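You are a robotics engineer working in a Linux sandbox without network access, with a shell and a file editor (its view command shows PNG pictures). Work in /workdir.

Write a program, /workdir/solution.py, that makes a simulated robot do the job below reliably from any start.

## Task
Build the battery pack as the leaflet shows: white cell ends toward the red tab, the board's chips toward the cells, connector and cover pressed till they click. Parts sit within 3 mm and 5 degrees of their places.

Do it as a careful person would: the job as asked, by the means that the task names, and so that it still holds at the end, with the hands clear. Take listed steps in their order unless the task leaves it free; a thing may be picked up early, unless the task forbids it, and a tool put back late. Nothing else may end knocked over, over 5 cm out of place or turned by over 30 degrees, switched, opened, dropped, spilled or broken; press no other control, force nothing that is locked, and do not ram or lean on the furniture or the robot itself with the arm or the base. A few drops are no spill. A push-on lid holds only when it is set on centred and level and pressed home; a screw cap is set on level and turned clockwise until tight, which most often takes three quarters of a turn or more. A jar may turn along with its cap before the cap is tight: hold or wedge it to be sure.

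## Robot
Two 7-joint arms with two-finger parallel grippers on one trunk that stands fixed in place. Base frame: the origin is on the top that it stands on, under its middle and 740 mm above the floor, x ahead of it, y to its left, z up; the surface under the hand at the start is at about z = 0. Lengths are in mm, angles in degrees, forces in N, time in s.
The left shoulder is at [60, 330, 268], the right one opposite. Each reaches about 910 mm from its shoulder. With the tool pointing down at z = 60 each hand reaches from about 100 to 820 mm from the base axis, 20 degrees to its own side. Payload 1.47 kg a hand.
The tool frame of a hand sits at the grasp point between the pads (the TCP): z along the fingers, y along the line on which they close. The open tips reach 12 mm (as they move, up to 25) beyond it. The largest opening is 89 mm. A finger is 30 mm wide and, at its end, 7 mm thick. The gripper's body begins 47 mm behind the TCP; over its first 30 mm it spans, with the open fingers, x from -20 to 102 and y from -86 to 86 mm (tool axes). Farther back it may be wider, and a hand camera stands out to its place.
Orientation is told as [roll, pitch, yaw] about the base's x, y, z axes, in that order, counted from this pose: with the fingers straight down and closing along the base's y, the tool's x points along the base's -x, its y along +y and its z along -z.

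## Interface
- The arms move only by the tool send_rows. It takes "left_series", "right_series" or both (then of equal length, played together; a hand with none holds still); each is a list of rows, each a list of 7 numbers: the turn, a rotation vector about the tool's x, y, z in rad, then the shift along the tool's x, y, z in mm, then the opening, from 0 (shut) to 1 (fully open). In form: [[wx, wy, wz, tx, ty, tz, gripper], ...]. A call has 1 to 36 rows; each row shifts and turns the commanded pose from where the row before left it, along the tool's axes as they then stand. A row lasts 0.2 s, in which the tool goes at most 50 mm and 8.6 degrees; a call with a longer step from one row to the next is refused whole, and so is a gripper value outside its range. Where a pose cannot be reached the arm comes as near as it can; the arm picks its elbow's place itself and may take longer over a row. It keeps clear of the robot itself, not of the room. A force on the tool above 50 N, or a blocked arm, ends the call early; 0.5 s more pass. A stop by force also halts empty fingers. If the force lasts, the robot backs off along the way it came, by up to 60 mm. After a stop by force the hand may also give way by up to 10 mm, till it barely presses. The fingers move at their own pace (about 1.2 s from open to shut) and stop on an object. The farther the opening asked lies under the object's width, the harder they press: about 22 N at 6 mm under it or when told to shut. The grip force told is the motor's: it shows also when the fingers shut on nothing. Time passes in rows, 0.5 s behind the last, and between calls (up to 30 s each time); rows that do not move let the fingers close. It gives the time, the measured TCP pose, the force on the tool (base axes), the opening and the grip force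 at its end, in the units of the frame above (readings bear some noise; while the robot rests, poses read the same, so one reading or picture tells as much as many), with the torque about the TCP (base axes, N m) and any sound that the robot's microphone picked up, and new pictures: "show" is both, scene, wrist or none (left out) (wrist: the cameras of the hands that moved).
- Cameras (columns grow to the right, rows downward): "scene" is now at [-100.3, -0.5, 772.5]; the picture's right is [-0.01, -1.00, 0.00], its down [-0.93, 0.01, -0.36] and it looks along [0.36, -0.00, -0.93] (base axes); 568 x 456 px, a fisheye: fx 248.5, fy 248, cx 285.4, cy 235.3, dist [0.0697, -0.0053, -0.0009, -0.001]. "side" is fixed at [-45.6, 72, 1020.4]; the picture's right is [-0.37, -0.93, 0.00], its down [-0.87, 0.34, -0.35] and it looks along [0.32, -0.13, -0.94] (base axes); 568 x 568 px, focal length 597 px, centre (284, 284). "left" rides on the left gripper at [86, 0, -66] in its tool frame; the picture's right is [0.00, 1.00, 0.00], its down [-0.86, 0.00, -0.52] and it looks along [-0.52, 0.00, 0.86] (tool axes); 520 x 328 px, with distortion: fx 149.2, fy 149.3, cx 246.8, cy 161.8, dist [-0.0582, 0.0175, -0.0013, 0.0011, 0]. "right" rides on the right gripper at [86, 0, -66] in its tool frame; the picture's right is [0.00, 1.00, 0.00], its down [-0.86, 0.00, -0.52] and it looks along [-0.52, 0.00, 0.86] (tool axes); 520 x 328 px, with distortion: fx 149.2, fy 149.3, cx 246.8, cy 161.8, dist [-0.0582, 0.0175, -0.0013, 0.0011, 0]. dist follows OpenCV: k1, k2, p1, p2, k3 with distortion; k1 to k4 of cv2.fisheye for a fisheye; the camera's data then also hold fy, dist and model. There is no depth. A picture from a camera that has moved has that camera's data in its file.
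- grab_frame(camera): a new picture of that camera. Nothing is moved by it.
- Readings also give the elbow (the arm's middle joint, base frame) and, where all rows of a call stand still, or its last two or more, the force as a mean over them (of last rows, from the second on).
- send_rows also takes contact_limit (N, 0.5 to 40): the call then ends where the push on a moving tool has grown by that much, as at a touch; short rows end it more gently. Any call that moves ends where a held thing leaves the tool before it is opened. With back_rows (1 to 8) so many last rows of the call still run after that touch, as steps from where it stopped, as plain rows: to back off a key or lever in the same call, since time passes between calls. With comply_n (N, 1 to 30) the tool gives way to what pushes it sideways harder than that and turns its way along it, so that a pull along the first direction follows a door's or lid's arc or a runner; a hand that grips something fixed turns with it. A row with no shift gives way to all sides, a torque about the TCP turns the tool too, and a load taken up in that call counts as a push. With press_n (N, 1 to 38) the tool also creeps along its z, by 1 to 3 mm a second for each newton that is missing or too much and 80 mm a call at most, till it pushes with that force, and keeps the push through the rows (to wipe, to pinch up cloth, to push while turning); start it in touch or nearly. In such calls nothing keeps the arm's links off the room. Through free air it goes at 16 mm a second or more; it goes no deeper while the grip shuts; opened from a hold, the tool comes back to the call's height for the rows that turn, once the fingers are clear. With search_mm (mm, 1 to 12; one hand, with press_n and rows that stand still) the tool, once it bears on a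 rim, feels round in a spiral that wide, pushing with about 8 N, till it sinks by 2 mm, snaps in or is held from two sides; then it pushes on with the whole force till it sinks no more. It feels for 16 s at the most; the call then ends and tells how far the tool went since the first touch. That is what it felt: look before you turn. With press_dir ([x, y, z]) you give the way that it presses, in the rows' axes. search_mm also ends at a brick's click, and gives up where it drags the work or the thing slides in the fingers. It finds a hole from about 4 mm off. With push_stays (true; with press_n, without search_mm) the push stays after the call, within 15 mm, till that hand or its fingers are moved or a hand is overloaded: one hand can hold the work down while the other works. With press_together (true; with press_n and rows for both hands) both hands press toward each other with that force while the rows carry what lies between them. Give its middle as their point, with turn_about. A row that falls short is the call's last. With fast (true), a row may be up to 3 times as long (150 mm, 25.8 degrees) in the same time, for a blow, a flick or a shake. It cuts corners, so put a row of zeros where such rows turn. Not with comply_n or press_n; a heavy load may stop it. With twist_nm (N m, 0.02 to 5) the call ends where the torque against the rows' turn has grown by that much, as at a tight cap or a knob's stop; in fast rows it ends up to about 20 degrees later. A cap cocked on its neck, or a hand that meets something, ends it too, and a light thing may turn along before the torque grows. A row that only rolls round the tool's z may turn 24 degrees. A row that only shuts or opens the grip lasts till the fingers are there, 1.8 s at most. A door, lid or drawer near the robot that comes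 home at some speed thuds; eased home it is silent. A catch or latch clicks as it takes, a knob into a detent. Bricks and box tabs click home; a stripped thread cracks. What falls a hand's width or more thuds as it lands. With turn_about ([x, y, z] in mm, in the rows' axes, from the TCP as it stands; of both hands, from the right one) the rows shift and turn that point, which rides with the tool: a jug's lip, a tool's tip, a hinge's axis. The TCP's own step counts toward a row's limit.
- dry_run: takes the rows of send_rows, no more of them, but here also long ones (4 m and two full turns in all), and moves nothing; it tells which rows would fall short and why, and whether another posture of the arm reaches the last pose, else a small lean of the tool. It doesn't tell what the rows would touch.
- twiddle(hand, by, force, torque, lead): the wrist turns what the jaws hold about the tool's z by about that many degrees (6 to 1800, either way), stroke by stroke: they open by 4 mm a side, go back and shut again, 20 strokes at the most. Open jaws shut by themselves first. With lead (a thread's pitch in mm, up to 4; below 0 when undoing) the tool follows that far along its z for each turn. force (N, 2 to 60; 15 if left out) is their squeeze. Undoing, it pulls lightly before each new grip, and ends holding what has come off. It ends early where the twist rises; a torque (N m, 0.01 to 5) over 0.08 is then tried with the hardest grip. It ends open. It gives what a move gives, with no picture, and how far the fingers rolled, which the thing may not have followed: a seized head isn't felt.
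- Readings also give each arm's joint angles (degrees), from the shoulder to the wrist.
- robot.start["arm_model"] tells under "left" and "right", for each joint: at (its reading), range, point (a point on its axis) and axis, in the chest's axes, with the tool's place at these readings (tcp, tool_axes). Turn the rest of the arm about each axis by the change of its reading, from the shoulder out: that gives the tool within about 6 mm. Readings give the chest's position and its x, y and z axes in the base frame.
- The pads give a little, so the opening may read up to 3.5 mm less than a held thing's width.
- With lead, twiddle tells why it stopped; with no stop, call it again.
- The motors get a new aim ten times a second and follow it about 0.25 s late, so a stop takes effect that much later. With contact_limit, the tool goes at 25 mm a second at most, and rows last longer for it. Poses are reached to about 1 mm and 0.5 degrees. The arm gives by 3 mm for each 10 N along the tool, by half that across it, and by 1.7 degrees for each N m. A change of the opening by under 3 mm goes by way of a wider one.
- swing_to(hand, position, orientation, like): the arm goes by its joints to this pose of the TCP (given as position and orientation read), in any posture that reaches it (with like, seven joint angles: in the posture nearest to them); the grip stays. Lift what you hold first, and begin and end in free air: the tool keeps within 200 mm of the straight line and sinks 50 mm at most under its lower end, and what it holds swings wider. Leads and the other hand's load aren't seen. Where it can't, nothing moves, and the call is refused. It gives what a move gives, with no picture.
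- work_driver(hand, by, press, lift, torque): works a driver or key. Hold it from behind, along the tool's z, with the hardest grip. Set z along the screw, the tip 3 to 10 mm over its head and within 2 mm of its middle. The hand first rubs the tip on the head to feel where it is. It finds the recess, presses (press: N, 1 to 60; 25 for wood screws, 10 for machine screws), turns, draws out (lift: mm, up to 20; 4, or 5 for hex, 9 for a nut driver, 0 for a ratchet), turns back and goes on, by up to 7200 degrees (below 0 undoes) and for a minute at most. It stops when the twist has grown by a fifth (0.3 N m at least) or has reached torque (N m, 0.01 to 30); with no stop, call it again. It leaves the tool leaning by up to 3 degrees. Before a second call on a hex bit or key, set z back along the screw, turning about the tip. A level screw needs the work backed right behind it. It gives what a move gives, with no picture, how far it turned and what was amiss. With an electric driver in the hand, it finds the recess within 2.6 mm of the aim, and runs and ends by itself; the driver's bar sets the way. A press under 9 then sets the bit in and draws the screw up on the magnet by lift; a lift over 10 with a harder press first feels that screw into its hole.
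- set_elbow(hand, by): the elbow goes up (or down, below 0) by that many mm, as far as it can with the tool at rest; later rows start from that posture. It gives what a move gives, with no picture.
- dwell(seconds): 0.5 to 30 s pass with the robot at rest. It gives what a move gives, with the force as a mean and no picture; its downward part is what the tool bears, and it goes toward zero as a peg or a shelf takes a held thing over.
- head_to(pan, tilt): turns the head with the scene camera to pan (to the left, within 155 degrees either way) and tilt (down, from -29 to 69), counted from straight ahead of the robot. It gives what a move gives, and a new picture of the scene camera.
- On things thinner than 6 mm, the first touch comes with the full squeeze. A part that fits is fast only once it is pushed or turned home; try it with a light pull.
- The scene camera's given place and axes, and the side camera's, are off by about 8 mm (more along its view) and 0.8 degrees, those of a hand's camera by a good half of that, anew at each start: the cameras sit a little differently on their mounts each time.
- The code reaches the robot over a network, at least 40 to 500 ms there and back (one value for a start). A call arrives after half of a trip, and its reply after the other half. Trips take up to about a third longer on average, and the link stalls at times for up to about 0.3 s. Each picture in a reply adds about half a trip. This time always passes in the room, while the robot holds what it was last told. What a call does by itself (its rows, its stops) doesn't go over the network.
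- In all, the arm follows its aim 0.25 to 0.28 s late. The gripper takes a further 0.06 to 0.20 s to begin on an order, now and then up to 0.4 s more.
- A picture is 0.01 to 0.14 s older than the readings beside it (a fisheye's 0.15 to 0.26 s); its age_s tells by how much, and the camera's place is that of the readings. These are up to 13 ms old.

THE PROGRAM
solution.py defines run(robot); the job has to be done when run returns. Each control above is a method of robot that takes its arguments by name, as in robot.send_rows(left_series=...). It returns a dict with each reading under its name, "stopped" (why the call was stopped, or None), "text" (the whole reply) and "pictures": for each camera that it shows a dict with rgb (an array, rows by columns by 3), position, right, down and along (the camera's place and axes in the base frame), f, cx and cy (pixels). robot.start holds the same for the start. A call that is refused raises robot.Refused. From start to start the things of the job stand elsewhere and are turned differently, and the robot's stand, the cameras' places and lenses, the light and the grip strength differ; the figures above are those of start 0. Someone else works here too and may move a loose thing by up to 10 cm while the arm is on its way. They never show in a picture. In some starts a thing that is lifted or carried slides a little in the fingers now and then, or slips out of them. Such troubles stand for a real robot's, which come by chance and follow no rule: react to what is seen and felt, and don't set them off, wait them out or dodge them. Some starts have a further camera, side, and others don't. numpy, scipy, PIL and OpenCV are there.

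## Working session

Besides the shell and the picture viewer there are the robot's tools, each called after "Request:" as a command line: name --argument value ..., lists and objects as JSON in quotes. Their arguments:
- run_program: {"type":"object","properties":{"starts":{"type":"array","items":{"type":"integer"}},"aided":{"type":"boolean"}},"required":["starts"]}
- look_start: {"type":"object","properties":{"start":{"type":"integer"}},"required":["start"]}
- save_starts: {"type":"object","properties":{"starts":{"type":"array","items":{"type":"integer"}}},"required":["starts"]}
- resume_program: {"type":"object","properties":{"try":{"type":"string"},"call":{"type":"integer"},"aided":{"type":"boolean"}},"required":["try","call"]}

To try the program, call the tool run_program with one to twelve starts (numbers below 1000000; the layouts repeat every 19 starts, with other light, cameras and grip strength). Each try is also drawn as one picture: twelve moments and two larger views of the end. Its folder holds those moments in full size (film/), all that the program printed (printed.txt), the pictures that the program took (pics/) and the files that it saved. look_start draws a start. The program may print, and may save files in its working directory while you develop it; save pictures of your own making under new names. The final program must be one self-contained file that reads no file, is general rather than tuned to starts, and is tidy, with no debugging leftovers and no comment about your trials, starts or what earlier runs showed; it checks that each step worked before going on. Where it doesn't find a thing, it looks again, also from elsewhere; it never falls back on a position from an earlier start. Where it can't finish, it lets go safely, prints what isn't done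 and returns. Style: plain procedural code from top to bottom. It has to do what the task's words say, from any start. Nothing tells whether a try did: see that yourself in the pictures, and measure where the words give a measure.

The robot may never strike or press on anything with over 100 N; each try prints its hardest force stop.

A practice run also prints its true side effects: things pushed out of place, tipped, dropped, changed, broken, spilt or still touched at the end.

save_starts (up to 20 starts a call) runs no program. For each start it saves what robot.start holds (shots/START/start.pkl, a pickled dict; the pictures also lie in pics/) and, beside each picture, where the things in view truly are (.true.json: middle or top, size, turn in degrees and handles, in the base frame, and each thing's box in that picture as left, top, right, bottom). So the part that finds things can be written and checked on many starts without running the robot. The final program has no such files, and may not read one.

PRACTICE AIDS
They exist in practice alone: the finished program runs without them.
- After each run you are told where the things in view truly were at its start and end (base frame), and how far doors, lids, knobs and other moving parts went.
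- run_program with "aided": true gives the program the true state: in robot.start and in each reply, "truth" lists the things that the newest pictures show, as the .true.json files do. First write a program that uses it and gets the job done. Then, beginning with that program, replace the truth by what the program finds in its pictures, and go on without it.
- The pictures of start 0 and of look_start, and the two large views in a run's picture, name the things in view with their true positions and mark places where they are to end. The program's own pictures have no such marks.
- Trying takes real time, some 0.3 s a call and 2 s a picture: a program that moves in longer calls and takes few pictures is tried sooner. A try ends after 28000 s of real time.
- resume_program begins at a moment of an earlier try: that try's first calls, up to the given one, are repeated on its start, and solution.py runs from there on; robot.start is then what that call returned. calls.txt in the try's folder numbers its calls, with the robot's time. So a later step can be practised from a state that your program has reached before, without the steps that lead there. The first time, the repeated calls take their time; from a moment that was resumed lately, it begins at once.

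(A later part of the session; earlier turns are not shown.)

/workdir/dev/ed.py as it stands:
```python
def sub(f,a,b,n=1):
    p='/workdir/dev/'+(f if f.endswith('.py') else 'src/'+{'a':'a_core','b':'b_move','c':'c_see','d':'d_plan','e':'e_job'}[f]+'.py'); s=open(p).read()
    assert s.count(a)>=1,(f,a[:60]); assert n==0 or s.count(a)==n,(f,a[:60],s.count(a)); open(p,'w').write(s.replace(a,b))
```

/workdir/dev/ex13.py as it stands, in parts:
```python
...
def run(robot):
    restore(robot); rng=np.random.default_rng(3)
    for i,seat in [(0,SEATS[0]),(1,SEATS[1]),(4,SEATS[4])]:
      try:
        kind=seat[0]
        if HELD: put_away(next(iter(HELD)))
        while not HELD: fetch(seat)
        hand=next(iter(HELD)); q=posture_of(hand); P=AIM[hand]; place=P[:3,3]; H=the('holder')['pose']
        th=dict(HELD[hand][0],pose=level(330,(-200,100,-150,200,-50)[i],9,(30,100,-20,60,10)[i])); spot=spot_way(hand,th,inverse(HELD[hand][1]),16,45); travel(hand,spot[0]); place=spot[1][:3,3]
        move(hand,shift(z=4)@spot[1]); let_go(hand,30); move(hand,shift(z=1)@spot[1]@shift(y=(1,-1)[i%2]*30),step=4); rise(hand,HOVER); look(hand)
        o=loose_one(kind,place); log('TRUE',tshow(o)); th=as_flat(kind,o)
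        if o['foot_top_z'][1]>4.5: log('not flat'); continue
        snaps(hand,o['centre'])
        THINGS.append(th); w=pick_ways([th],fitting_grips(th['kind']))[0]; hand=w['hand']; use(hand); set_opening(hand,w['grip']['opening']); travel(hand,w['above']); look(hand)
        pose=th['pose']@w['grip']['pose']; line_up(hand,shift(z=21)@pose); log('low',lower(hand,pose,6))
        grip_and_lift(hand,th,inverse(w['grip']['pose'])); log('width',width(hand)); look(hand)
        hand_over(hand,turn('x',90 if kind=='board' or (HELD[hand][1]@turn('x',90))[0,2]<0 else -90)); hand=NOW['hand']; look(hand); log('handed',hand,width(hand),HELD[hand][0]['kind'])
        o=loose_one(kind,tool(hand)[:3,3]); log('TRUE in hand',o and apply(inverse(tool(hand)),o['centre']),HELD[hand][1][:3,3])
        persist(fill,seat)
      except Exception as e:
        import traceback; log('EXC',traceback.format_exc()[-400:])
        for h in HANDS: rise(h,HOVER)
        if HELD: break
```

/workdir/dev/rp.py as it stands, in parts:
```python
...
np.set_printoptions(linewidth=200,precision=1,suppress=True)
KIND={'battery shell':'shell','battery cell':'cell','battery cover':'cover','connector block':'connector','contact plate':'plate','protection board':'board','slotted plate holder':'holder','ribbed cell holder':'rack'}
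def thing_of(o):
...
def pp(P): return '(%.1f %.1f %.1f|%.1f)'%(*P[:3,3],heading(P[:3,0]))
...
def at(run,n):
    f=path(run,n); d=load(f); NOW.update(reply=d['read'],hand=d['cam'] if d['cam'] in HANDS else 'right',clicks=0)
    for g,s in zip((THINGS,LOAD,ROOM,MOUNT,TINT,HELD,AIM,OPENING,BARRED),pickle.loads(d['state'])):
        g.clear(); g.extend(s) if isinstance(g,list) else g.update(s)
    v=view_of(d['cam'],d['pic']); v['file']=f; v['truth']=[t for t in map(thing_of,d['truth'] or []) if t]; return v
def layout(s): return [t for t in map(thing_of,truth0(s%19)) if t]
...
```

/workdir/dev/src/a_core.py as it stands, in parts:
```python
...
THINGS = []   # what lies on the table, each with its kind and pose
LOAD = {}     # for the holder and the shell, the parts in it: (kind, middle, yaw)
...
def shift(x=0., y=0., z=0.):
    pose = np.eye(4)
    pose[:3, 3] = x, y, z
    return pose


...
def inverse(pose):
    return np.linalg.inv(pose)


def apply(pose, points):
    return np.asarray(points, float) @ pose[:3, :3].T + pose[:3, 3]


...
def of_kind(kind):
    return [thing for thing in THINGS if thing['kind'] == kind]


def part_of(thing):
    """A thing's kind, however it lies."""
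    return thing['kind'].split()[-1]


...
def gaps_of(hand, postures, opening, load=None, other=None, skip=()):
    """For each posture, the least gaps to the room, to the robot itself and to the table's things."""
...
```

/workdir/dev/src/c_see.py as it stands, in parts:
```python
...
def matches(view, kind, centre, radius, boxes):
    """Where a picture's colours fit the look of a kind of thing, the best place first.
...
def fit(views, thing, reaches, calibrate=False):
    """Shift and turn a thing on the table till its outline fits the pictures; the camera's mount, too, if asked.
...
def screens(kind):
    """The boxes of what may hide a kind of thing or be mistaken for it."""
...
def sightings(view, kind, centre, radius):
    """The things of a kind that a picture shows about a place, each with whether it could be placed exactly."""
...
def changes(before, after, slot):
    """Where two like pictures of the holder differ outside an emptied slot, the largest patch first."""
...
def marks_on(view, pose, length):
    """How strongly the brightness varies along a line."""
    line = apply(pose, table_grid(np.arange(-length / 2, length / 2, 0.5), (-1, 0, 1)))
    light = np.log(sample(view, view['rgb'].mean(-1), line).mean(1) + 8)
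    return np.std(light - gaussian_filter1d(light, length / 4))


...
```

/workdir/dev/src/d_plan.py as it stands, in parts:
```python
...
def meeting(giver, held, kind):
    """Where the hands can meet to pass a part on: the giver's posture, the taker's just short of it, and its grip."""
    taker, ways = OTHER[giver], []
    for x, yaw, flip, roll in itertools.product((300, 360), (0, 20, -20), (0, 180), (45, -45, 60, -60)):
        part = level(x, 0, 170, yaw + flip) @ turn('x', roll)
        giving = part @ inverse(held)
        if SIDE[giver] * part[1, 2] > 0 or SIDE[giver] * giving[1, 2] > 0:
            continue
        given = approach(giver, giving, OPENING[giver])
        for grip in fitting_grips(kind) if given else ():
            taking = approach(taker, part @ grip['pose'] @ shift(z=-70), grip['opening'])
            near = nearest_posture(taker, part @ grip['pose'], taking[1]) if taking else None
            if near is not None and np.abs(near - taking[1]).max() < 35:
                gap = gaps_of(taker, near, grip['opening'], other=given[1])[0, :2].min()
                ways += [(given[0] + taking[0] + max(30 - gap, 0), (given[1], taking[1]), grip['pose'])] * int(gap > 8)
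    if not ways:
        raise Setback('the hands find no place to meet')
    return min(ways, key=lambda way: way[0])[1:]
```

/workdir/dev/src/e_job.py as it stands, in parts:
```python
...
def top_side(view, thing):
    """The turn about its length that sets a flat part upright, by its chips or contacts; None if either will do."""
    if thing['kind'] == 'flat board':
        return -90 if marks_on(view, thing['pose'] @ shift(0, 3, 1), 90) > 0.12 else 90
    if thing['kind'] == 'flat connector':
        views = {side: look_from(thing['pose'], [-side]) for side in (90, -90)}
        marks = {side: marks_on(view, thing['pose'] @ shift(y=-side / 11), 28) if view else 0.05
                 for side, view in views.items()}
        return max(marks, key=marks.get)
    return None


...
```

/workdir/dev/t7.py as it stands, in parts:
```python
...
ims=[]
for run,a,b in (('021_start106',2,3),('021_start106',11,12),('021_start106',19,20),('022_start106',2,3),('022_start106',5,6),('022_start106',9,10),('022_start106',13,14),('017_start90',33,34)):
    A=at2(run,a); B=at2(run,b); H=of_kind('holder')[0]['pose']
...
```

```bash
cd /workdir/dev; export OMP_NUM_THREADS=1; python3 - <<'E'
from ed import sub
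sub('d',"""                gap = gaps_of(taker, near, grip['opening'], other=given[1])[0, :2].min()
""","""                gap = min(gaps_of(taker, near, grip['opening'], other=given[1]).min(), gaps_of(giver, given[1], 0).min())
""")
sub('rp.py',"v['truth']=[t for t in map(thing_of,d['truth'] or []) if t]; return v","v['raw']=d['truth'] or []; v['truth']=[t for t in map(thing_of,d['truth'] or []) if t]; return v")
E
cat > t9.py <<'E'
from rp import *
NAMES={'plate':'contact plate','board':'protection board','connector':'connector block'}
def loose(v,kind):
    return [o for o in v['raw'] if o['name']==NAMES[kind] and o['foot_top_z'][0]<1]
for run,kind,ns in (('021_start106','plate',(8,9,10,16,17,18)),('023_start106','plate',(3,4,5,6,12,13,14,15)),('023_start106','board',(21,22,23,24))):
  for n in ns:
    v=at(run,n); T=loose(v,kind)
    if not T: continue
    THINGS[:]=[t for t in THINGS if part_of(t)!=kind]; c=np.array(T[0]['centre'][:2]); o=f'{n} z{v["pose"][2,3]:.0f} T'+' '.join('(%.0f %.0f %.0f|%.0f)'%(*x['centre'],x['yaw']+90*(kind=='plate')) for x in T)
    o+=' stray '+' '.join('%.2f%s'%(s,pp(p)) for s,p,_ in matches(v,'stray '+kind,c,250,screens('stray '+kind)))
    print(o)
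    if v['pose'][2,3]<200:
      for st in ('flat '+kind,kind):
        for t,f in sightings(v,st,c,30):
            sh,h=fit([v],dict(t),(2,1)); print('      ',st,f,pp(t['pose']),'%.2f %.0f'%(sh[0],h), [round(marks_on(v,t['pose']@shift(0,y,1),90),2) for y in(3,-3)] if st=='flat board' else '')
for run,a,b in (('021_start106',2,3),('021_start106',11,12),('022_start106',2,3),('022_start106',5,6),('022_start106',9,10),('022_start106',13,14)):
    A=at(run,a); L0=list(LOAD['holder']); B=at(run,b); A['holder']=B['holder']=H=of_kind('holder')[0]['pose']; slot=[s for s in L0 if s not in LOAD['holder']][0]
    old=[o['centre'] for o in A['raw'] if 'plate' in o['name']]; T=[o for o in B['raw'] if o['name']=='contact plate' and min(math.dist(o['centre'],c) for c in old)>2]
    print(slot[1],[(apply(inverse(H),o['centre']).round(),o['tilt']) for o in T],[pp(inverse(H)@p) for p in changes(A,B,slot)])
E
python3 t9.py
```

```text
8 z148 T(365 -86 9|28) (334 -464 8|139) stray 0.57(361.0 -88.0 9.0|24.0) 0.38(471.0 -164.0 9.0|0.0) 0.38(385.0 -168.0 9.0|84.0)
9 z263 T(365 -86 9|28) (334 -464 8|139) stray 0.71(365.0 -88.0 9.0|24.0) 0.52(205.0 -64.0 9.0|168.0) 0.48(539.0 -336.0 9.0|120.0)
10 z160 T(365 -86 9|28) (334 -464 8|139) stray 0.67(365.0 -88.0 9.0|24.0) 0.51(207.0 -64.0 9.0|180.0) 0.48(539.0 -336.0 9.0|120.0)
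       plate False (365.0 -88.0 9.0|24.0) 0.36 3 
16 z147 T(345 -82 2|208) (365 -86 9|28) (334 -464 8|139) stray 0.82(351.0 -82.0 9.0|12.0) 0.38(385.0 -168.0 9.0|84.0) 0.38(471.0 -164.0 9.0|0.0)
       flat plate True (343.9 -83.0 1.5|28.7) 0.77 18 
       plate False (355.0 -82.0 9.0|0.0) 0.31 1 
17 z263 T(345 -82 2|208) (365 -86 9|28) (334 -464 8|139) stray 0.94(349.0 -84.0 9.0|24.0) 0.52(205.0 -64.0 9.0|168.0) 0.47(249.0 -8.0 9.0|72.0)
18 z160 T(345 -82 2|208) (365 -86 9|28) (334 -464 8|139) stray 0.91(349.0 -82.0 9.0|24.0) 0.51(209.0 -64.0 9.0|180.0) 0.44(385.0 -168.0 9.0|84.0)
       flat plate True (344.3 -82.3 1.5|28.7) 0.98 24 
       plate False (345.0 -78.0 9.0|36.0) 0.21 0 
3 z147 T(306 -208 2|210) stray 0.89(310.0 -208.0 9.0|36.0) 0.50(210.0 -70.0 9.0|168.0) 0.44(380.0 -198.0 9.0|84.0)
       flat plate True (305.7 -208.4 1.5|30.4) 1.00 19 
       plate False (310.0 -208.0 9.0|36.0) 0.00 0 
4 z264 T(306 -208 2|210) stray 0.97(308.0 -206.0 9.0|36.0) 0.51(204.0 -66.0 9.0|168.0) 0.47(136.0 -170.0 9.0|168.0)
5 z160 T(306 -208 2|210) stray 0.96(308.0 -206.0 9.0|24.0) 0.47(208.0 -70.0 9.0|156.0) 0.45(128.0 -168.0 9.0|168.0)
       flat plate True (305.7 -208.6 1.5|30.5) 1.00 23 
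       plate False (308.0 -208.0 9.0|36.0) 0.00 0 
6 z147 T(306 -208 2|210) stray 0.98(308.0 -212.0 9.0|36.0) 0.43(386.0 -164.0 9.0|84.0) 0.43(382.0 -200.0 9.0|84.0)
       flat plate True (306.0 -208.5 1.5|31.1) 0.99 26 
       plate False (308.0 -212.0 9.0|36.0) 0.48 10 
12 z146 T(351 -22 2|100) stray 0.88(349.0 -18.0 9.0|96.0) 0.49(249.0 -4.0 9.0|84.0) 0.48(205.0 -60.0 9.0|180.0)
       flat plate True (351.6 -22.3 1.5|100.5) 0.99 17 
       plate False (349.0 -18.0 9.0|84.0) 0.29 2 
13 z263 T(351 -22 2|100) stray 0.98(351.0 -20.0 9.0|96.0) 0.50(203.0 -62.0 9.0|0.0) 0.49(249.0 -4.0 9.0|84.0)
14 z160 T(351 -22 2|100) stray 0.96(351.0 -20.0 9.0|96.0) 0.49(207.0 -62.0 9.0|180.0) 0.48(249.0 -6.0 9.0|84.0)
       flat plate True (351.4 -21.9 1.5|100.0) 1.00 22 
       plate False (351.0 -20.0 9.0|108.0) 0.00 0 
15 z146 T(351 -22 2|100) stray 0.96(355.0 -20.0 9.0|96.0) 0.48(213.0 -62.0 9.0|180.0) 0.42(377.0 -216.0 9.0|84.0)
       flat plate True (351.0 -21.6 1.5|100.1) 0.95 28 
       plate False (355.0 -20.0 9.0|108.0) 0.41 13 
21 z145 T(351 -54 1|55) stray 0.58(349.0 -58.0 9.0|52.0) 0.32(347.0 30.0 9.0|56.0)
       flat board True (351.3 -54.0 1.0|54.7) 1.00 17 [np.float32(0.32), np.float32(0.04)]
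22 z263 T(351 -54 1|55) stray 0.31(355.0 -44.0 9.0|52.0)
23 z159 T(351 -54 1|55) stray 0.70(355.0 -58.0 9.0|60.0) 0.44(383.0 -4.0 9.0|64.0) 0.34(377.0 16.0 9.0|88.0)
       flat board True (351.6 -54.2 1.0|54.9) 0.77 18 [np.float32(0.33), np.float32(0.08)]
       board True (358.4 -58.3 9.0|54.9) 0.55 12 
24 z147 T(351 -54 1|55) stray 0.53(353.0 -46.0 9.0|52.0) 0.32(307.0 -60.0 9.0|56.0) 0.32(363.0 -96.0 9.0|56.0)
       flat board True (351.3 -54.1 1.0|54.7) 0.95 20 [np.float32(0.28), np.float32(0.04)]
(60, -25, 11) [(array([ 69., -25.,   7.]), 115)] ['(74.6 -19.2 0.0|84.4)', '(22.5 -27.8 0.0|91.5)', '(44.6 42.3 0.0|178.3)']
(-20, -25, 11) [(array([-16., -27.,  10.]), 90)] ['(-5.2 -19.7 0.0|86.3)', '(-5.6 42.8 0.0|176.2)']
(60, -25, 11) [(array([ 25., -25.,  11.]), 25)] ['(72.8 -15.6 0.0|84.4)', '(10.8 43.4 0.0|-179.6)', '(23.9 -24.3 0.0|86.4)', '(54.3 -22.5 0.0|90.0)']
(-60, -25, 11) [(array([-72., -21.,  11.]), 0)] ['(-59.0 -15.8 0.0|153.2)', '(31.2 41.2 0.0|-177.0)', '(-40.3 39.5 0.0|174.2)']
(-20, -25, 11) [(array([-10., -25.,  11.]), 0)] ['(1.7 -19.1 0.0|119.7)', '(-76.3 -32.0 0.0|106.4)', '(-55.1 -16.3 0.0|-147.5)', '(-54.9 -35.9 0.0|136.1)']
(20, -25, 11) [(array([ 48., -31.,   7.]), 67)] ['(51.0 -22.2 0.0|98.0)', '(29.7 -16.1 0.0|85.5)', '(7.6 -22.0 0.0|101.8)', '(49.2 39.4 0.0|-172.7)']
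```

```bash
cd /workdir/dev; ls; wc -l src/*.py; cat src/a_core.py
```

```text
ba0.py
cam.py
chk.py
cs.py
ed.py
ev1.py
ev2.py
ev3.py
ex1.py
ex10.py
ex11.py
ex12.py
ex13.py
ex14.py
ex2.py
ex3.py
ex4.py
ex5.py
ex6.py
ex7.py
ex8.py
ex9.py
fe.py
fe2.py
fe3.py
fe4.py
h1.py
lay.py
layouts.py
lg.py
lg2.py
lib0.py
lib1.py
looks.py
m2.py
mk.sh
mkres.py
mock.py
mont.py
off.py
pa.py
pb.py
pc.py
pr.py
rf.py
rf2.py
rf3.py
rf4.py
rooms.py
rp.py
src
t1.py
t2.py
t3.py
t4.py
t5.py
t6.py
t7.py
t8.py
t9.py
tk.py
tr.py
v1.py
v2.py
v3.py
v4.py
v5.py
w1.py
z_aided.py
z_dev.py
z_res.py
z_truth.py
  336 src/a_core.py
  177 src/b_move.py
  355 src/c_see.py
  191 src/d_plan.py
  582 src/e_job.py
 1641 total
"""Build the battery pack: four contact plates, the board, six cells, the connector, the cover.

Lengths are in mm and angles in degrees. A pose is a 4 x 4 matrix in the base frame.
"""
import contextlib
import itertools
import math

import cv2
import numpy as np
from scipy.ndimage import gaussian_filter1d, map_coordinates
from scipy.optimize import least_squares
from scipy.sparse.csgraph import dijkstra
from scipy.spatial import ConvexHull
from scipy.spatial.transform import Rotation

# ---------------------------------------------------------------- what is known beforehand

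HANDS = ('right', 'left')
OTHER = {'left': 'right', 'right': 'left'}
SIDE = {'left': 1, 'right': -1}

# A thing's frame lies in its middle, with x along its length and z up; the leaflet's lies in its foot.
# A flat part lies on its broad side; of a stray one it is not known how it lies.
SIZE = {'leaflet': (193, 420, 0), 'shell': (234.4, 51.4, 12), 'cover': (240, 56, 19), 'holder': (170, 115, 4),
        'rack': (180, 140, 4), 'plate': (40, 3, 18), 'board': (110, 2, 18), 'cell': (65, 18, 18),
        'connector': (36, 10, 16), 'flat plate': (40, 18, 3), 'flat board': (110, 18, 2),
        'flat connector': (36, 16, 10), 'stray plate': (40, 18, 18), 'stray board': (110, 18, 18),
        'stray connector': (36, 16, 16), 'label': (110, 40, 1)}
FIXTURES = ('leaflet', 'shell', 'cover', 'holder', 'rack')
LOOSE = ('shell', 'cover', 'holder', 'rack', 'cell', 'connector')

# How things look from above: patches (colours, weight, x, y, length, breadth), and the colours and weight of a rim.
LOOKS = {
    'leaflet': ([('pale dark green red', 1, 60, 0, 120, 420), ('pale', 0.5, 6, 0, 12, 420),
                 ('table dark green', 0.7, -8, 0, 16, 420), ('table', 0.4, 30, 235, 60, 40),
                 ('table', 0.4, 30, -235, 60, 40)], ('table', 0)),
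    'shell': ([('dark green navy', 1, 0, 0, 234, 51), ('red', 0.25, 126, 0, 14, 28),
               ('dark pale', 0.15, 60, 36, 41, 21)], ('table', 0.5)),
    'cover': ([('dark', 0.4, 90, 0, 60, 56), ('dark', 0.4, -90, 0, 60, 56), ('pale', 0.4, 0, 0, 100, 32),
               ('pale dark', 0.1, 0, 0, 240, 56)], ('table', 0.4)),
    'holder': ([('pale', 1, 0, 0, 170, 115), ('navy dark table', 0.25, 0, 40, 110, 8)], ('table', 0.7)),
    'rack': ([('pale green', 1, 0, 0, 180, 140)], ('table', 0.7)),
    'cell': ([('green', 1, -6, 0, 53, 15), ('pale', 0.25, 26.5, 0, 12, 15)], ('table pale dark', 0.3)),
    'connector': ([('pale dark', 1, 0, 0, 36, 10)], ('table', 1)),
    'flat connector': ([('pale dark', 1, 0, 0, 36, 16)], ('table', 1)),
    'stray connector': ([('pale', 1, 0, 0, 32, 10)], ('table dark green navy', 1)),
    'plate': ([('pale', 1, 0, 0, 40, 3)], ('table', 1)),
    'flat plate': ([('pale', 1, 0, 0, 40, 18)], ('table', 1)),
    'stray plate': ([('pale', 0.7, 0, 0, 36, 3), ('pale', 0.3, 0, 0, 40, 18)], ('table dark green navy', 1)),
    'board': ([('navy dark', 1, 0, 0, 110, 2)], ('table', 1)),
    'flat board': ([('navy dark', 1, 0, 0, 110, 18)], ('table', 1)),
    'stray board': ([('navy', 0.7, 0, 0, 106, 3), ('navy', 0.3, 0, 0, 110, 18)], ('table dark green pale', 1))}

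# The mix of red, green and blue that rises outward across a part's outline, and the colours beyond it.
EDGES = {'cell': ((1, -2, 1), 'table navy pale dark'), 'board': ((1, 1, -1), 'table')}

# How a part is held: the jaws' angle to its y axis, the TCP's height over its middle, the opening before and after.
GRIP = {'plate': (0, 23, 16, 8), 'board': (0, 23, 16, 8), 'cell': (90, 18, 78, 72), 'connector': (0, 25, 26, 14),
        'cover': (0, 18.5, 72, 70), 'shell': (0, 18.5, 76, 64)}

# How a part that fell is pinched with the fingers' corners: the jaws' angle to its y axis, and the place along it.
PINCH = {'plate': (90, 0), 'board': (0, 48), 'connector': (90, 0)}
NUDGES = ((0, 0), (0, 1), (0, -1), (1.3, 0), (-1.3, 0), (2.6, 0), (-2.6, 0), (1.5, 1), (-1.5, -1), (1.5, -1), (-1.5, 1),
          (0, 2), (0, -2), (4, 0), (-4, 0))
LEANS = {'plate': (0, 10, -10, 20, -20), 'board': (0, 10, -10), 'cell': (0, 15, -15, 30, -30)}

# The leaflet's steps: the part, its middle in the shell's frame (x toward the red tab) and the ways it may point.
SEATS = ([('plate', (x, -2, 6), (90, -90)) for x in (-111, -37, 37, 111)] + [('board', (0, 21.8, 6), (0,))]
         + [('cell', (x, y, 6), (0,)) for x in (-74, 0, 74) for y in (8.5, -12.5)]
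         + [('connector', (60, 39.3, 5), (0, 180)), ('cover', (0, 0, 9.5), (0, 180))])

# The holder's slots, likewise.
SLOTS = [('plate', (x, -25, 11), 90) for x in (-60, -20, 20, 60)] + [('board', (0, 40, 11), 0)]

# The right arm; the left one is its mirror image. Spheres are (link, x, y, z, radius).
SHOULDER = np.array([60., -330., 268.])
UPPER_ARM, FOREARM, WRIST_OFFSET, TOOL_LENGTH = (52.5, 0, 293), (-77.5, 0, 342.5), 76, 247
JOINT_RANGE = np.array([[-165, -105, -165, 30, -165, 0, -162], [165, 108, 165, 174, 165, 168, 162]])
ARM_SPHERES = np.array(
    [(0, 0, y, 0, 55) for y in (-40, 40)] + [(0, 0, 0, z, 62) for z in (90, 180, 260)]
    + [(1, 0, y, 0, 58) for y in (-65, 0, 65)] + [(1, -70, y, 50, 52) for y in (-65, 0, 65)]
    + [(1, -77, 0, z, 48) for z in (130, 200, 270)] + [(2, 0, y, 0, 48) for y in (-42, 0, 42)]
    + [(3, 0, 0, z, 45) for z in (-255, -200, -150)], float)
MIRROR = np.diag([1., -1., 1., 1.])
DOWN = np.diag([-1., 1., -1., 1.])
PARKED = np.array([0., -25, 0, 95, 0, 110, 0])
HOVER = 78
RANDOM = np.random.default_rng(1)

# ---------------------------------------------------------------- what is found out on the way

NOW = {}      # the robot, its last reply, the working hand, the clicks heard
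AIM = {}      # for each hand, the pose last asked for
OPENING = {}  # for each hand, the opening last asked for
HELD = {}     # for each hand that holds something, the thing and its pose in the tool frame
LOST = {}     # for each kind, the thing that last got away, where it was last known
BARRED = []   # hands with postures that did not work
MOUNT = {}    # for each camera, its pose on what carries it
TINT = {}     # for each camera, the colour in which it sees the table
ROOM = {}     # the table's edges
THINGS = []   # what lies on the table, each with its kind and pose
LOAD = {}     # for the holder and the shell, the parts in it: (kind, middle, yaw)


# ---------------------------------------------------------------- poses

def shift(x=0., y=0., z=0.):
    pose = np.eye(4)
    pose[:3, 3] = x, y, z
    return pose


def turn(axis, degrees):
    """The turn about the x, y or z axis; an array of angles gives an array of poses."""
    angle = np.radians(degrees)
    i, j = {'x': (1, 2), 'y': (2, 0), 'z': (0, 1)}[axis]
    pose = np.zeros(np.shape(angle) + (4, 4)) + np.eye(4)
    pose[..., i, i] = pose[..., j, j] = np.cos(angle)
    pose[..., j, i] = np.sin(angle)
    pose[..., i, j] = -np.sin(angle)
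    return pose


def twist(vector, offset=(0, 0, 0)):
    """The pose made of a rotation vector in degrees and an offset."""
    pose = shift(*offset)
    pose[:3, :3] = Rotation.from_rotvec(vector, degrees=True).as_matrix()
    return pose


def level(x, y, z, yaw):
    return shift(x, y, z) @ turn('z', yaw)


def inverse(pose):
    return np.linalg.inv(pose)


def apply(pose, points):
    return np.asarray(points, float) @ pose[:3, :3].T + pose[:3, 3]


def heading(vector):
    return math.degrees(math.atan2(vector[1], vector[0]))


def wrap(degrees):
    return (degrees + 180) % 360 - 180


def turn_between(first, second):
    """The rotation vector in degrees, about the first pose's axes, that leads to the second."""
    return Rotation.from_matrix(first[:3, :3].T @ second[:3, :3]).as_rotvec(degrees=True)


def apart(first, second):
    return float(np.linalg.norm(first[:3, 3] - second[:3, 3]))


def at_height(pose, z):
    return shift(z=z - pose[2, 3]) @ pose


# ---------------------------------------------------------------- the arms' geometry

def links(hand, postures):
    """The poses of upper arm, forearm, wrist and tool for an array of postures."""
    q = np.atleast_2d(postures).T
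    upper = shift(*SHOULDER) @ turn('z', q[0]) @ turn('y', q[1]) @ turn('z', q[2])
    fore = upper @ shift(*UPPER_ARM) @ turn('y', q[3])
    wrist = fore @ shift(*FOREARM) @ turn('z', q[4]) @ turn('y', q[5])
    tool = wrist @ shift(-WRIST_OFFSET, 0, TOOL_LENGTH) @ turn('z', q[6] + 180)
    frames = np.stack([upper, fore, wrist, tool], 1)
    return MIRROR @ frames @ MIRROR if hand == 'left' else frames


def postures_for(hand, pose, rolls=None):
    """The postures that reach a pose: four for each angle of the last joint, NaN where there is none."""
    pose = shift(*-SHOULDER) @ (MIRROR @ pose @ MIRROR if hand == 'left' else pose)
    flange = pose[:3, 3] - TOOL_LENGTH * pose[:3, 2]
    if rolls is None:
        rolls = wrap(np.arange(0, 360, 6) - heading(pose[:3, :3].T @ (flange * [1, 1, 0])))
    wrist = (pose @ turn('z', -rolls - 180))[:, :3, :3]
    centre = flange + WRIST_OFFSET * wrist[:, :, 0]
    upper, fore = np.linalg.norm(UPPER_ARM), np.linalg.norm(FOREARM)
    bent = math.atan2(UPPER_ARM[0], UPPER_ARM[2]) - math.atan2(FOREARM[0], FOREARM[2])
    found = []
    with np.errstate(invalid='ignore', divide='ignore'):
        elbow = np.degrees(np.arccos((np.sum(centre ** 2, 1) - upper ** 2 - fore ** 2) / (2 * upper * fore)) + bent)
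        unbend = turn('y', -elbow)[:, :3, :3]
        local = unbend @ UPPER_ARM + FOREARM
        hinge = wrist[:, :, 1]
        radial = centre - hinge * np.sum(centre * hinge, 1)[:, None]
        length = np.linalg.norm(radial, axis=1)[:, None]
        cosine = local[:, 2:] / length
        for bend, lean in itertools.product((1, -1), (1, -1)):
            along = (cosine * radial + bend * np.sqrt(1 - cosine ** 2) * np.cross(hinge, radial)) / length
            across = (centre - local[:, 2:] * along) / local[:, :1]
            forearm = np.stack([across, np.cross(along, across), along], 2)
            a, b = forearm @ unbend, forearm.transpose(0, 2, 1) @ wrist
            q = np.degrees([np.arctan2(lean * a[:, 1, 2], lean * a[:, 0, 2]), lean * np.arccos(a[:, 2, 2]),
                            np.arctan2(lean * a[:, 2, 1], -lean * a[:, 2, 0]), np.radians(elbow),
                            np.arctan2(-b[:, 0, 1], b[:, 1, 1]), np.arctan2(-b[:, 2, 0], b[:, 2, 2]),
                            np.radians(rolls)])
            found.append(q.T)
    return np.vstack(found)


def in_range(postures):
    return np.all((postures >= JOINT_RANGE[0]) & (postures <= JOINT_RANGE[1]), -1)


def tip_reach(opening):
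    """How far the fingertips lie beyond the TCP."""
    return float(np.interp(opening, (0, 13, 27, 44, 67, 89), (24.4, 25.1, 25.2, 23.6, 19.7, 12.3)))


def hand_spheres(opening):
    """The fingers, the gripper's body and the camera as spheres (x, y, z, radius) in the tool frame."""
    tip, half = tip_reach(opening), opening / 2
    spheres = [(x, side * (half + y), tip - z, 1.5) for side in (1, -1) for x in (-13.5, -7, 0, 7, 13.5)
               for y, z in ((1.5, 1.5), (5.5, 1.5), (1.5, 6), (6, 10), (11, 22))]
    spheres += [(x, side * (half + 12), tip - 42, 10) for side in (1, -1) for x in (-7, 7)]
    spheres += [(0, side * (half / 1.5 + 36), -62, 20) for side in (1, -1)]
    spheres += [(0, y, -105, 38) for y in (-22, 22)] + [(80, y, -72, 25) for y in (-20, 20)] + [(50, 0, -100, 28)]
    return np.array(spheres, float)


def box_spheres(size):
    """Small spheres along the edges of a box."""
    x, y, z = np.array(size) / 2
    return np.array([(a, b, c, 0.5) for a in np.linspace(-x, x, int(x / 10) + 2) for b in (-y, y) for c in (-z, z)])


def box_gap(points, pose, size):
    beyond = np.abs((points - pose[:3, 3]) @ pose[:3, :3]) - np.array(size) / 2
    return np.linalg.norm(np.maximum(beyond, 0), axis=-1) + np.minimum(beyond.max(-1), 0)


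def of_kind(kind):
    return [thing for thing in THINGS if thing['kind'] == kind]


def part_of(thing):
    """A thing's kind, however it lies."""
    return thing['kind'].split()[-1]


def boxes_of(thing):
    """The boxes (pose, size) that a thing fills, with what is in it."""
    kind, pose = thing['kind'], thing['pose']
    boxes = [(pose, SIZE[kind])]
    if kind == 'leaflet':
        leaning = pose @ turn('y', 27)
        boxes = [(leaning @ shift(1, 0, 149), (2, 420, 298)), (leaning @ shift(1, 0, 200), (2, 470, 240)),
                 (pose @ shift(100, 0, 0), (186, 416, 1))]
    if kind == 'shell':
        boxes += [(pose @ shift(60, 36.2, -2.2), (41.4, 21, 7.6)), (pose @ shift(125.5, 0, -5), (17, 30, 2))]
    if kind == 'cover':
        boxes += [(pose @ shift(z=9), SIZE['label'])]
    if kind == 'holder':
        boxes += [(pose @ level(x, y, 5, yaw), np.add(SIZE[part], (6, 6, -12))) for part, (x, y, _), yaw in SLOTS]
    return boxes + [(pose @ level(*middle, yaw), SIZE[part]) for part, middle, yaw in LOAD.get(kind, ())]


def table_gap(points, radii, skip=()):
    """The gap between spheres and the table with all that lies on it."""
    gap = points[..., 2].copy()
    low = points[..., 2] - radii < 70
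    near, least = points[low], gap[low]
    for thing in THINGS:
        if thing['kind'] != 'leaflet' and not any(thing is other for other in skip):
            for pose, size in boxes_of(thing):
                least = np.minimum(least, box_gap(near, pose, size))
    gap[low] = least
    return gap - radii


def room_gap(points, radii):
    """The gap between spheres and the walls and the leaflet, which may stand anywhere along the wall till found."""
    found = of_kind('leaflet')
    foot, half = (found[0]['pose'], SIZE['leaflet'][1] / 2) if found else (shift(ROOM['front'] - 225), 1000)
    depth, across, z = np.moveaxis(apply(inverse(foot), points), -1, 0)
    beyond = np.stack([0.454 * z - 0.891 * depth, np.abs(across) - half, z - 270], -1)
    leaflet = np.linalg.norm(np.maximum(beyond, 0), axis=-1) + np.minimum(beyond.max(-1), 0)
    return np.minimum(leaflet, np.minimum(points[..., 1] - ROOM['right'], ROOM['front'] - points[..., 0])) - radii


def body_gap(points, radii):
    """The gap between spheres and the trunk and the arms' columns."""
    x, y, z = np.moveaxis(points, -1, 0)
    gaps = [np.hypot(np.hypot(x - SHOULDER[0], np.abs(y) + SHOULDER[1]), np.maximum(z - SHOULDER[2], 0)) - 72,
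            np.hypot(x, y) - 32, np.hypot(np.maximum(np.hypot(x, y) - 50, 0), np.maximum(z - 15, 0))]
    return np.min(gaps, 0) - radii


def arm_spheres(hand, postures, opening, load=None):
    """The centres and radii of the spheres that stand for an arm, its hand and what it holds."""
    tool = hand_spheres(opening)
    if load is not None:
        edges = box_spheres(SIZE[load[0]['kind']])
        tool = np.vstack([tool, np.c_[apply(load[1], edges[:, :3]), edges[:, 3]]])
    spheres = np.vstack([ARM_SPHERES, np.c_[np.full(len(tool), 3), tool]])
    frames = links(hand, postures)[:, spheres[:, 0].astype(int)]
    return np.einsum('nkij,kj->nki', frames[..., :3, :3], spheres[:, 1:4]) + frames[..., :3, 3], spheres[:, 4]


def posture_of(hand):
    return np.array(NOW['reply'][hand + '_joint angles'], float)


def gaps_of(hand, postures, opening, load=None, other=None, skip=()):
    """For each posture, the least gaps to the room, to the robot itself and to the table's things."""
    points, radii = arm_spheres(hand, postures, opening, load)
    body = body_gap(points[:, 11:], radii[11:]).min(1)
    others, sizes = arm_spheres(OTHER[hand], PARKED if other is None else other, OPENING[OTHER[hand]])
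    distance = np.linalg.norm(points[:, radii > 9, None] - others[0, sizes > 9], axis=-1)
    body = np.minimum(body, (distance - radii[radii > 9, None] - sizes[sizes > 9]).min((1, 2)))
    return np.stack([room_gap(points, radii).min(1), body, table_gap(points, radii, skip).min(1)], 1)


def strain(hand, postures):
    """How awkward postures are: 0 for a plain one; more when swivelled, stretched, near a limit or barred."""
    spare = np.minimum(postures - JOINT_RANGE[0], JOINT_RANGE[1] - postures)
    tight = np.maximum((25, 25, 25, 15, 25, 25, 25) - spare, 0)
    swivel = np.abs(postures[:, 2]) + np.abs(postures[:, 4])
    straight = np.maximum(80 - postures[:, 3], 0) / 12
    barred = sum(12 * (np.abs(postures - posture).max(1) < 15) for side, posture in BARRED if side == hand)
    return swivel / 25 + np.sum(tight ** 2, 1) / 120 + straight + barred


def nearest_posture(hand, pose, like):
    postures = postures_for(hand, pose, like[6] + np.arange(-24, 25, 2.))
    postures = postures[in_range(postures)]
    return postures[np.argmin(np.linalg.norm(postures - like, axis=1))] if len(postures) else None
```

```bash
cd /workdir/dev; cat src/b_move.py
```

```text
# ---------------------------------------------------------------- moving

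class Setback(Exception):
    """A step did not work; it may be tried again."""


class Failure(Exception):
    """The job cannot be finished."""


def call(control, **arguments):
    NOW['reply'] = getattr(NOW['robot'], control)(**arguments)
    heard = str(NOW['reply'].get('heard'))
    NOW['clicks'] += heard.count('snap') + heard.count('click') - heard.count('pop')
    return NOW['reply']


def tool(hand):
    pose = shift(*NOW['reply'][hand + '_position'])
    pose[:3, :3] = Rotation.from_euler('xyz', NOW['reply'][hand + '_orientation'], degrees=True).as_matrix()
    return pose @ DOWN


def width(hand):
    return NOW['reply'][hand + '_width']


def send(hand, steps, **options):
    gripper = min(1., (OPENING[hand] + 0.5) / 89) if OPENING[hand] else 0.
    reply = call('send_rows', **{hand + '_series': [[*map(float, step), gripper] for step in steps]}, **options)
    if reply['stopped']:
        AIM[hand] = tool(hand)
    return reply


def move(hand, pose, step=20, **options):
    """Go straight to a pose. Tells whether the move ran to its end."""
    start, vector = AIM[hand], turn_between(AIM[hand], pose)
    count = min(max(1, math.ceil(apart(start, pose) / step), math.ceil(np.linalg.norm(vector) / 6)), 36)
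    offset = (pose[:3, 3] - start[:3, 3]) / count
    steps = [(*np.radians(vector / count), *offset @ (start @ twist(vector * i / count))[:3, :3]) for i in range(count)]
    whole = not send(hand, steps, **options)['stopped'] and apart(tool(hand), pose) < 6
    AIM[hand] = pose if whole else tool(hand)
    return whole


def line_up(hand, pose):
    """Come down to a pose, making up for how far the arm lags sideways."""
    arrived = move(hand, shift(z=5) @ pose)
    if arrived:
        AIM[hand] = at_height(shift(*tool(hand)[:3, 3] - AIM[hand][:3, 3]) @ AIM[hand], AIM[hand][2, 3])
        arrived = move(hand, pose)
    check_held(hand)
    if not arrived:
        BARRED.append((hand, posture_of(hand)))
        raise Setback(f'the {hand} hand does not get down')


def set_opening(hand, opening):
    if opening != OPENING[hand]:
        OPENING[hand] = opening
        send(hand, np.zeros((1, 6)))


def rise(hand, height):
    """Go straight up, gently at first."""
    if AIM[hand][2, 3] < height - 25:
        move(hand, shift(z=12) @ AIM[hand], step=5)
    if AIM[hand][2, 3] < height - 2:
        move(hand, at_height(AIM[hand], height))


def stops_between(hand, start, goal):
    """Postures that may serve on the way: raised ones, plain ones and a scatter of others."""
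    stops = [start, goal]
    for posture, height in itertools.product((start, goal), (40, 130)):
        stops.append(nearest_posture(hand, shift(z=height) @ links(hand, posture)[0, 3], posture))
    for posture in np.linspace(start, goal, 3):
        place = links(hand, posture)[0, 3, :2, 3]
        bearing = heading((place[0] - SHOULDER[0], -SIDE[hand] * place[1] - SHOULDER[1]))
        stops += [np.array([bearing, lean, 0, 125, 0, 55 - lean, posture[6]]) for lean in (10, -15)]
    scatter = np.linspace(start, goal, 150) + RANDOM.normal((0, -10, 0, -15, 0, 0, 0), 22, (150, 7))
    return np.array([stop for stop in stops if stop is not None] + list(scatter[in_range(scatter)]))


def route(hand, goal, margin):
    """The shortest chain of postures that leads to the goal through free air, with a margin to the robot itself."""
    def gaps(postures):
        return gaps_of(hand, postures, OPENING[hand], HELD.get(hand), posture_of(OTHER[hand]))

    def clear(postures):
        away = np.abs(postures[:, None] - ends).max(-1)[..., None]
        return np.all(gaps(postures) >= np.minimum((25, margin, 14), (end_gaps - 3 + away / 4).min(1)), 1)

    ends = np.array([posture_of(hand), goal])
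    end_gaps = gaps(ends)
    if end_gaps[1].min() < -3:
        return []
    stops = stops_between(hand, *ends)
    stops = stops[clear(stops)]
    poses = links(hand, stops)[:, 3]
    spans = np.abs(stops[:, None] - stops).max(-1) + 30 + 100 * (1 + poses[:, 2, 2])
    checked = set()
    for _ in range(500):
        before = dijkstra(spans, indices=0, return_predecessors=True)[1]
        if before[1] < 0:
            break
        chain = [1]
        while chain[0]:
            chain.insert(0, before[chain[0]])
        for a, b in zip(chain, chain[1:]):
            leg = np.linspace(stops[a], stops[b], int(np.abs(stops[a] - stops[b]).max() / 4) + 3)
            if (a, b) not in checked and not np.all(clear(leg)):
                spans[a, b] = spans[b, a] = 0
                break
            checked.add((a, b))
        else:
            return stops[chain]
    return []


def swing(hand, start, goal):
    """Turn the joints evenly to a posture; in parts, at last along straight lines, where one swing will not do."""
    poses = links(hand, np.linspace(start, goal, 11))[:, 3]
    path, pose = poses[:, :3, 3], poses[-1]
    stray = np.linalg.norm(path - np.linspace(path[0], path[-1], 11), axis=1).max()
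    if stray < 150 and path[:, 2].min() > min(path[0, 2], path[-1, 2]) - 35:
        angles = Rotation.from_matrix((pose @ DOWN)[:3, :3]).as_euler('xyz', degrees=True)
        with contextlib.suppress(NOW['robot'].Refused):
            reply = call('swing_to', hand=hand, position=pose[:3, 3].tolist(), orientation=angles.tolist(),
                         like=goal.tolist())
            AIM[hand] = tool(hand) if reply['stopped'] else pose
            return not reply['stopped']
    if np.abs(goal - start).max() < 16:
        return move(hand, pose)
    return swing(hand, start, (start + goal) / 2) and swing(hand, (start + goal) / 2, goal)


def breadth(thing, pose):
    """How wide a thing is between the jaws, if it has this pose in the tool frame."""
    return np.abs(pose[1, :3]) @ SIZE[thing['kind']]


def check_held(hand):
    """Make sure that what the hand should hold is still there."""
    if hand in HELD and width(hand) < max(breadth(*HELD[hand]) - 6, 0.7):
        thing, pose = HELD.pop(hand)
        LOST[part_of(thing)] = {**thing, 'pose': tool(hand) @ pose}
        raise Setback(f'the {part_of(thing)} slipped from the hand')


def travel(hand, goal):
    """Take the arm to a posture by a way that is clear."""
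    for margin in (36, 24, 10):
        chain = route(hand, goal, margin) if np.abs(posture_of(hand) - goal).max() > 1 else [goal]
        arrived = len(chain) and all(swing(hand, *leg) for leg in zip(chain, chain[1:]))
        check_held(hand)
        if arrived:
            return
        if len(chain):
            break
    BARRED.append((hand, goal))
    raise Setback(f'the {hand} arm finds no way')


def park(hand):
    if np.abs(posture_of(hand) - PARKED)[:6].max() > 5:
        rise(hand, HOVER)
        travel(hand, np.r_[PARKED[:6], np.clip(posture_of(hand)[6], -120, 120)])


def use(hand):
    """Make this the working hand, with the other one out of its way."""
    park(OTHER[hand])
    NOW['hand'] = hand
```

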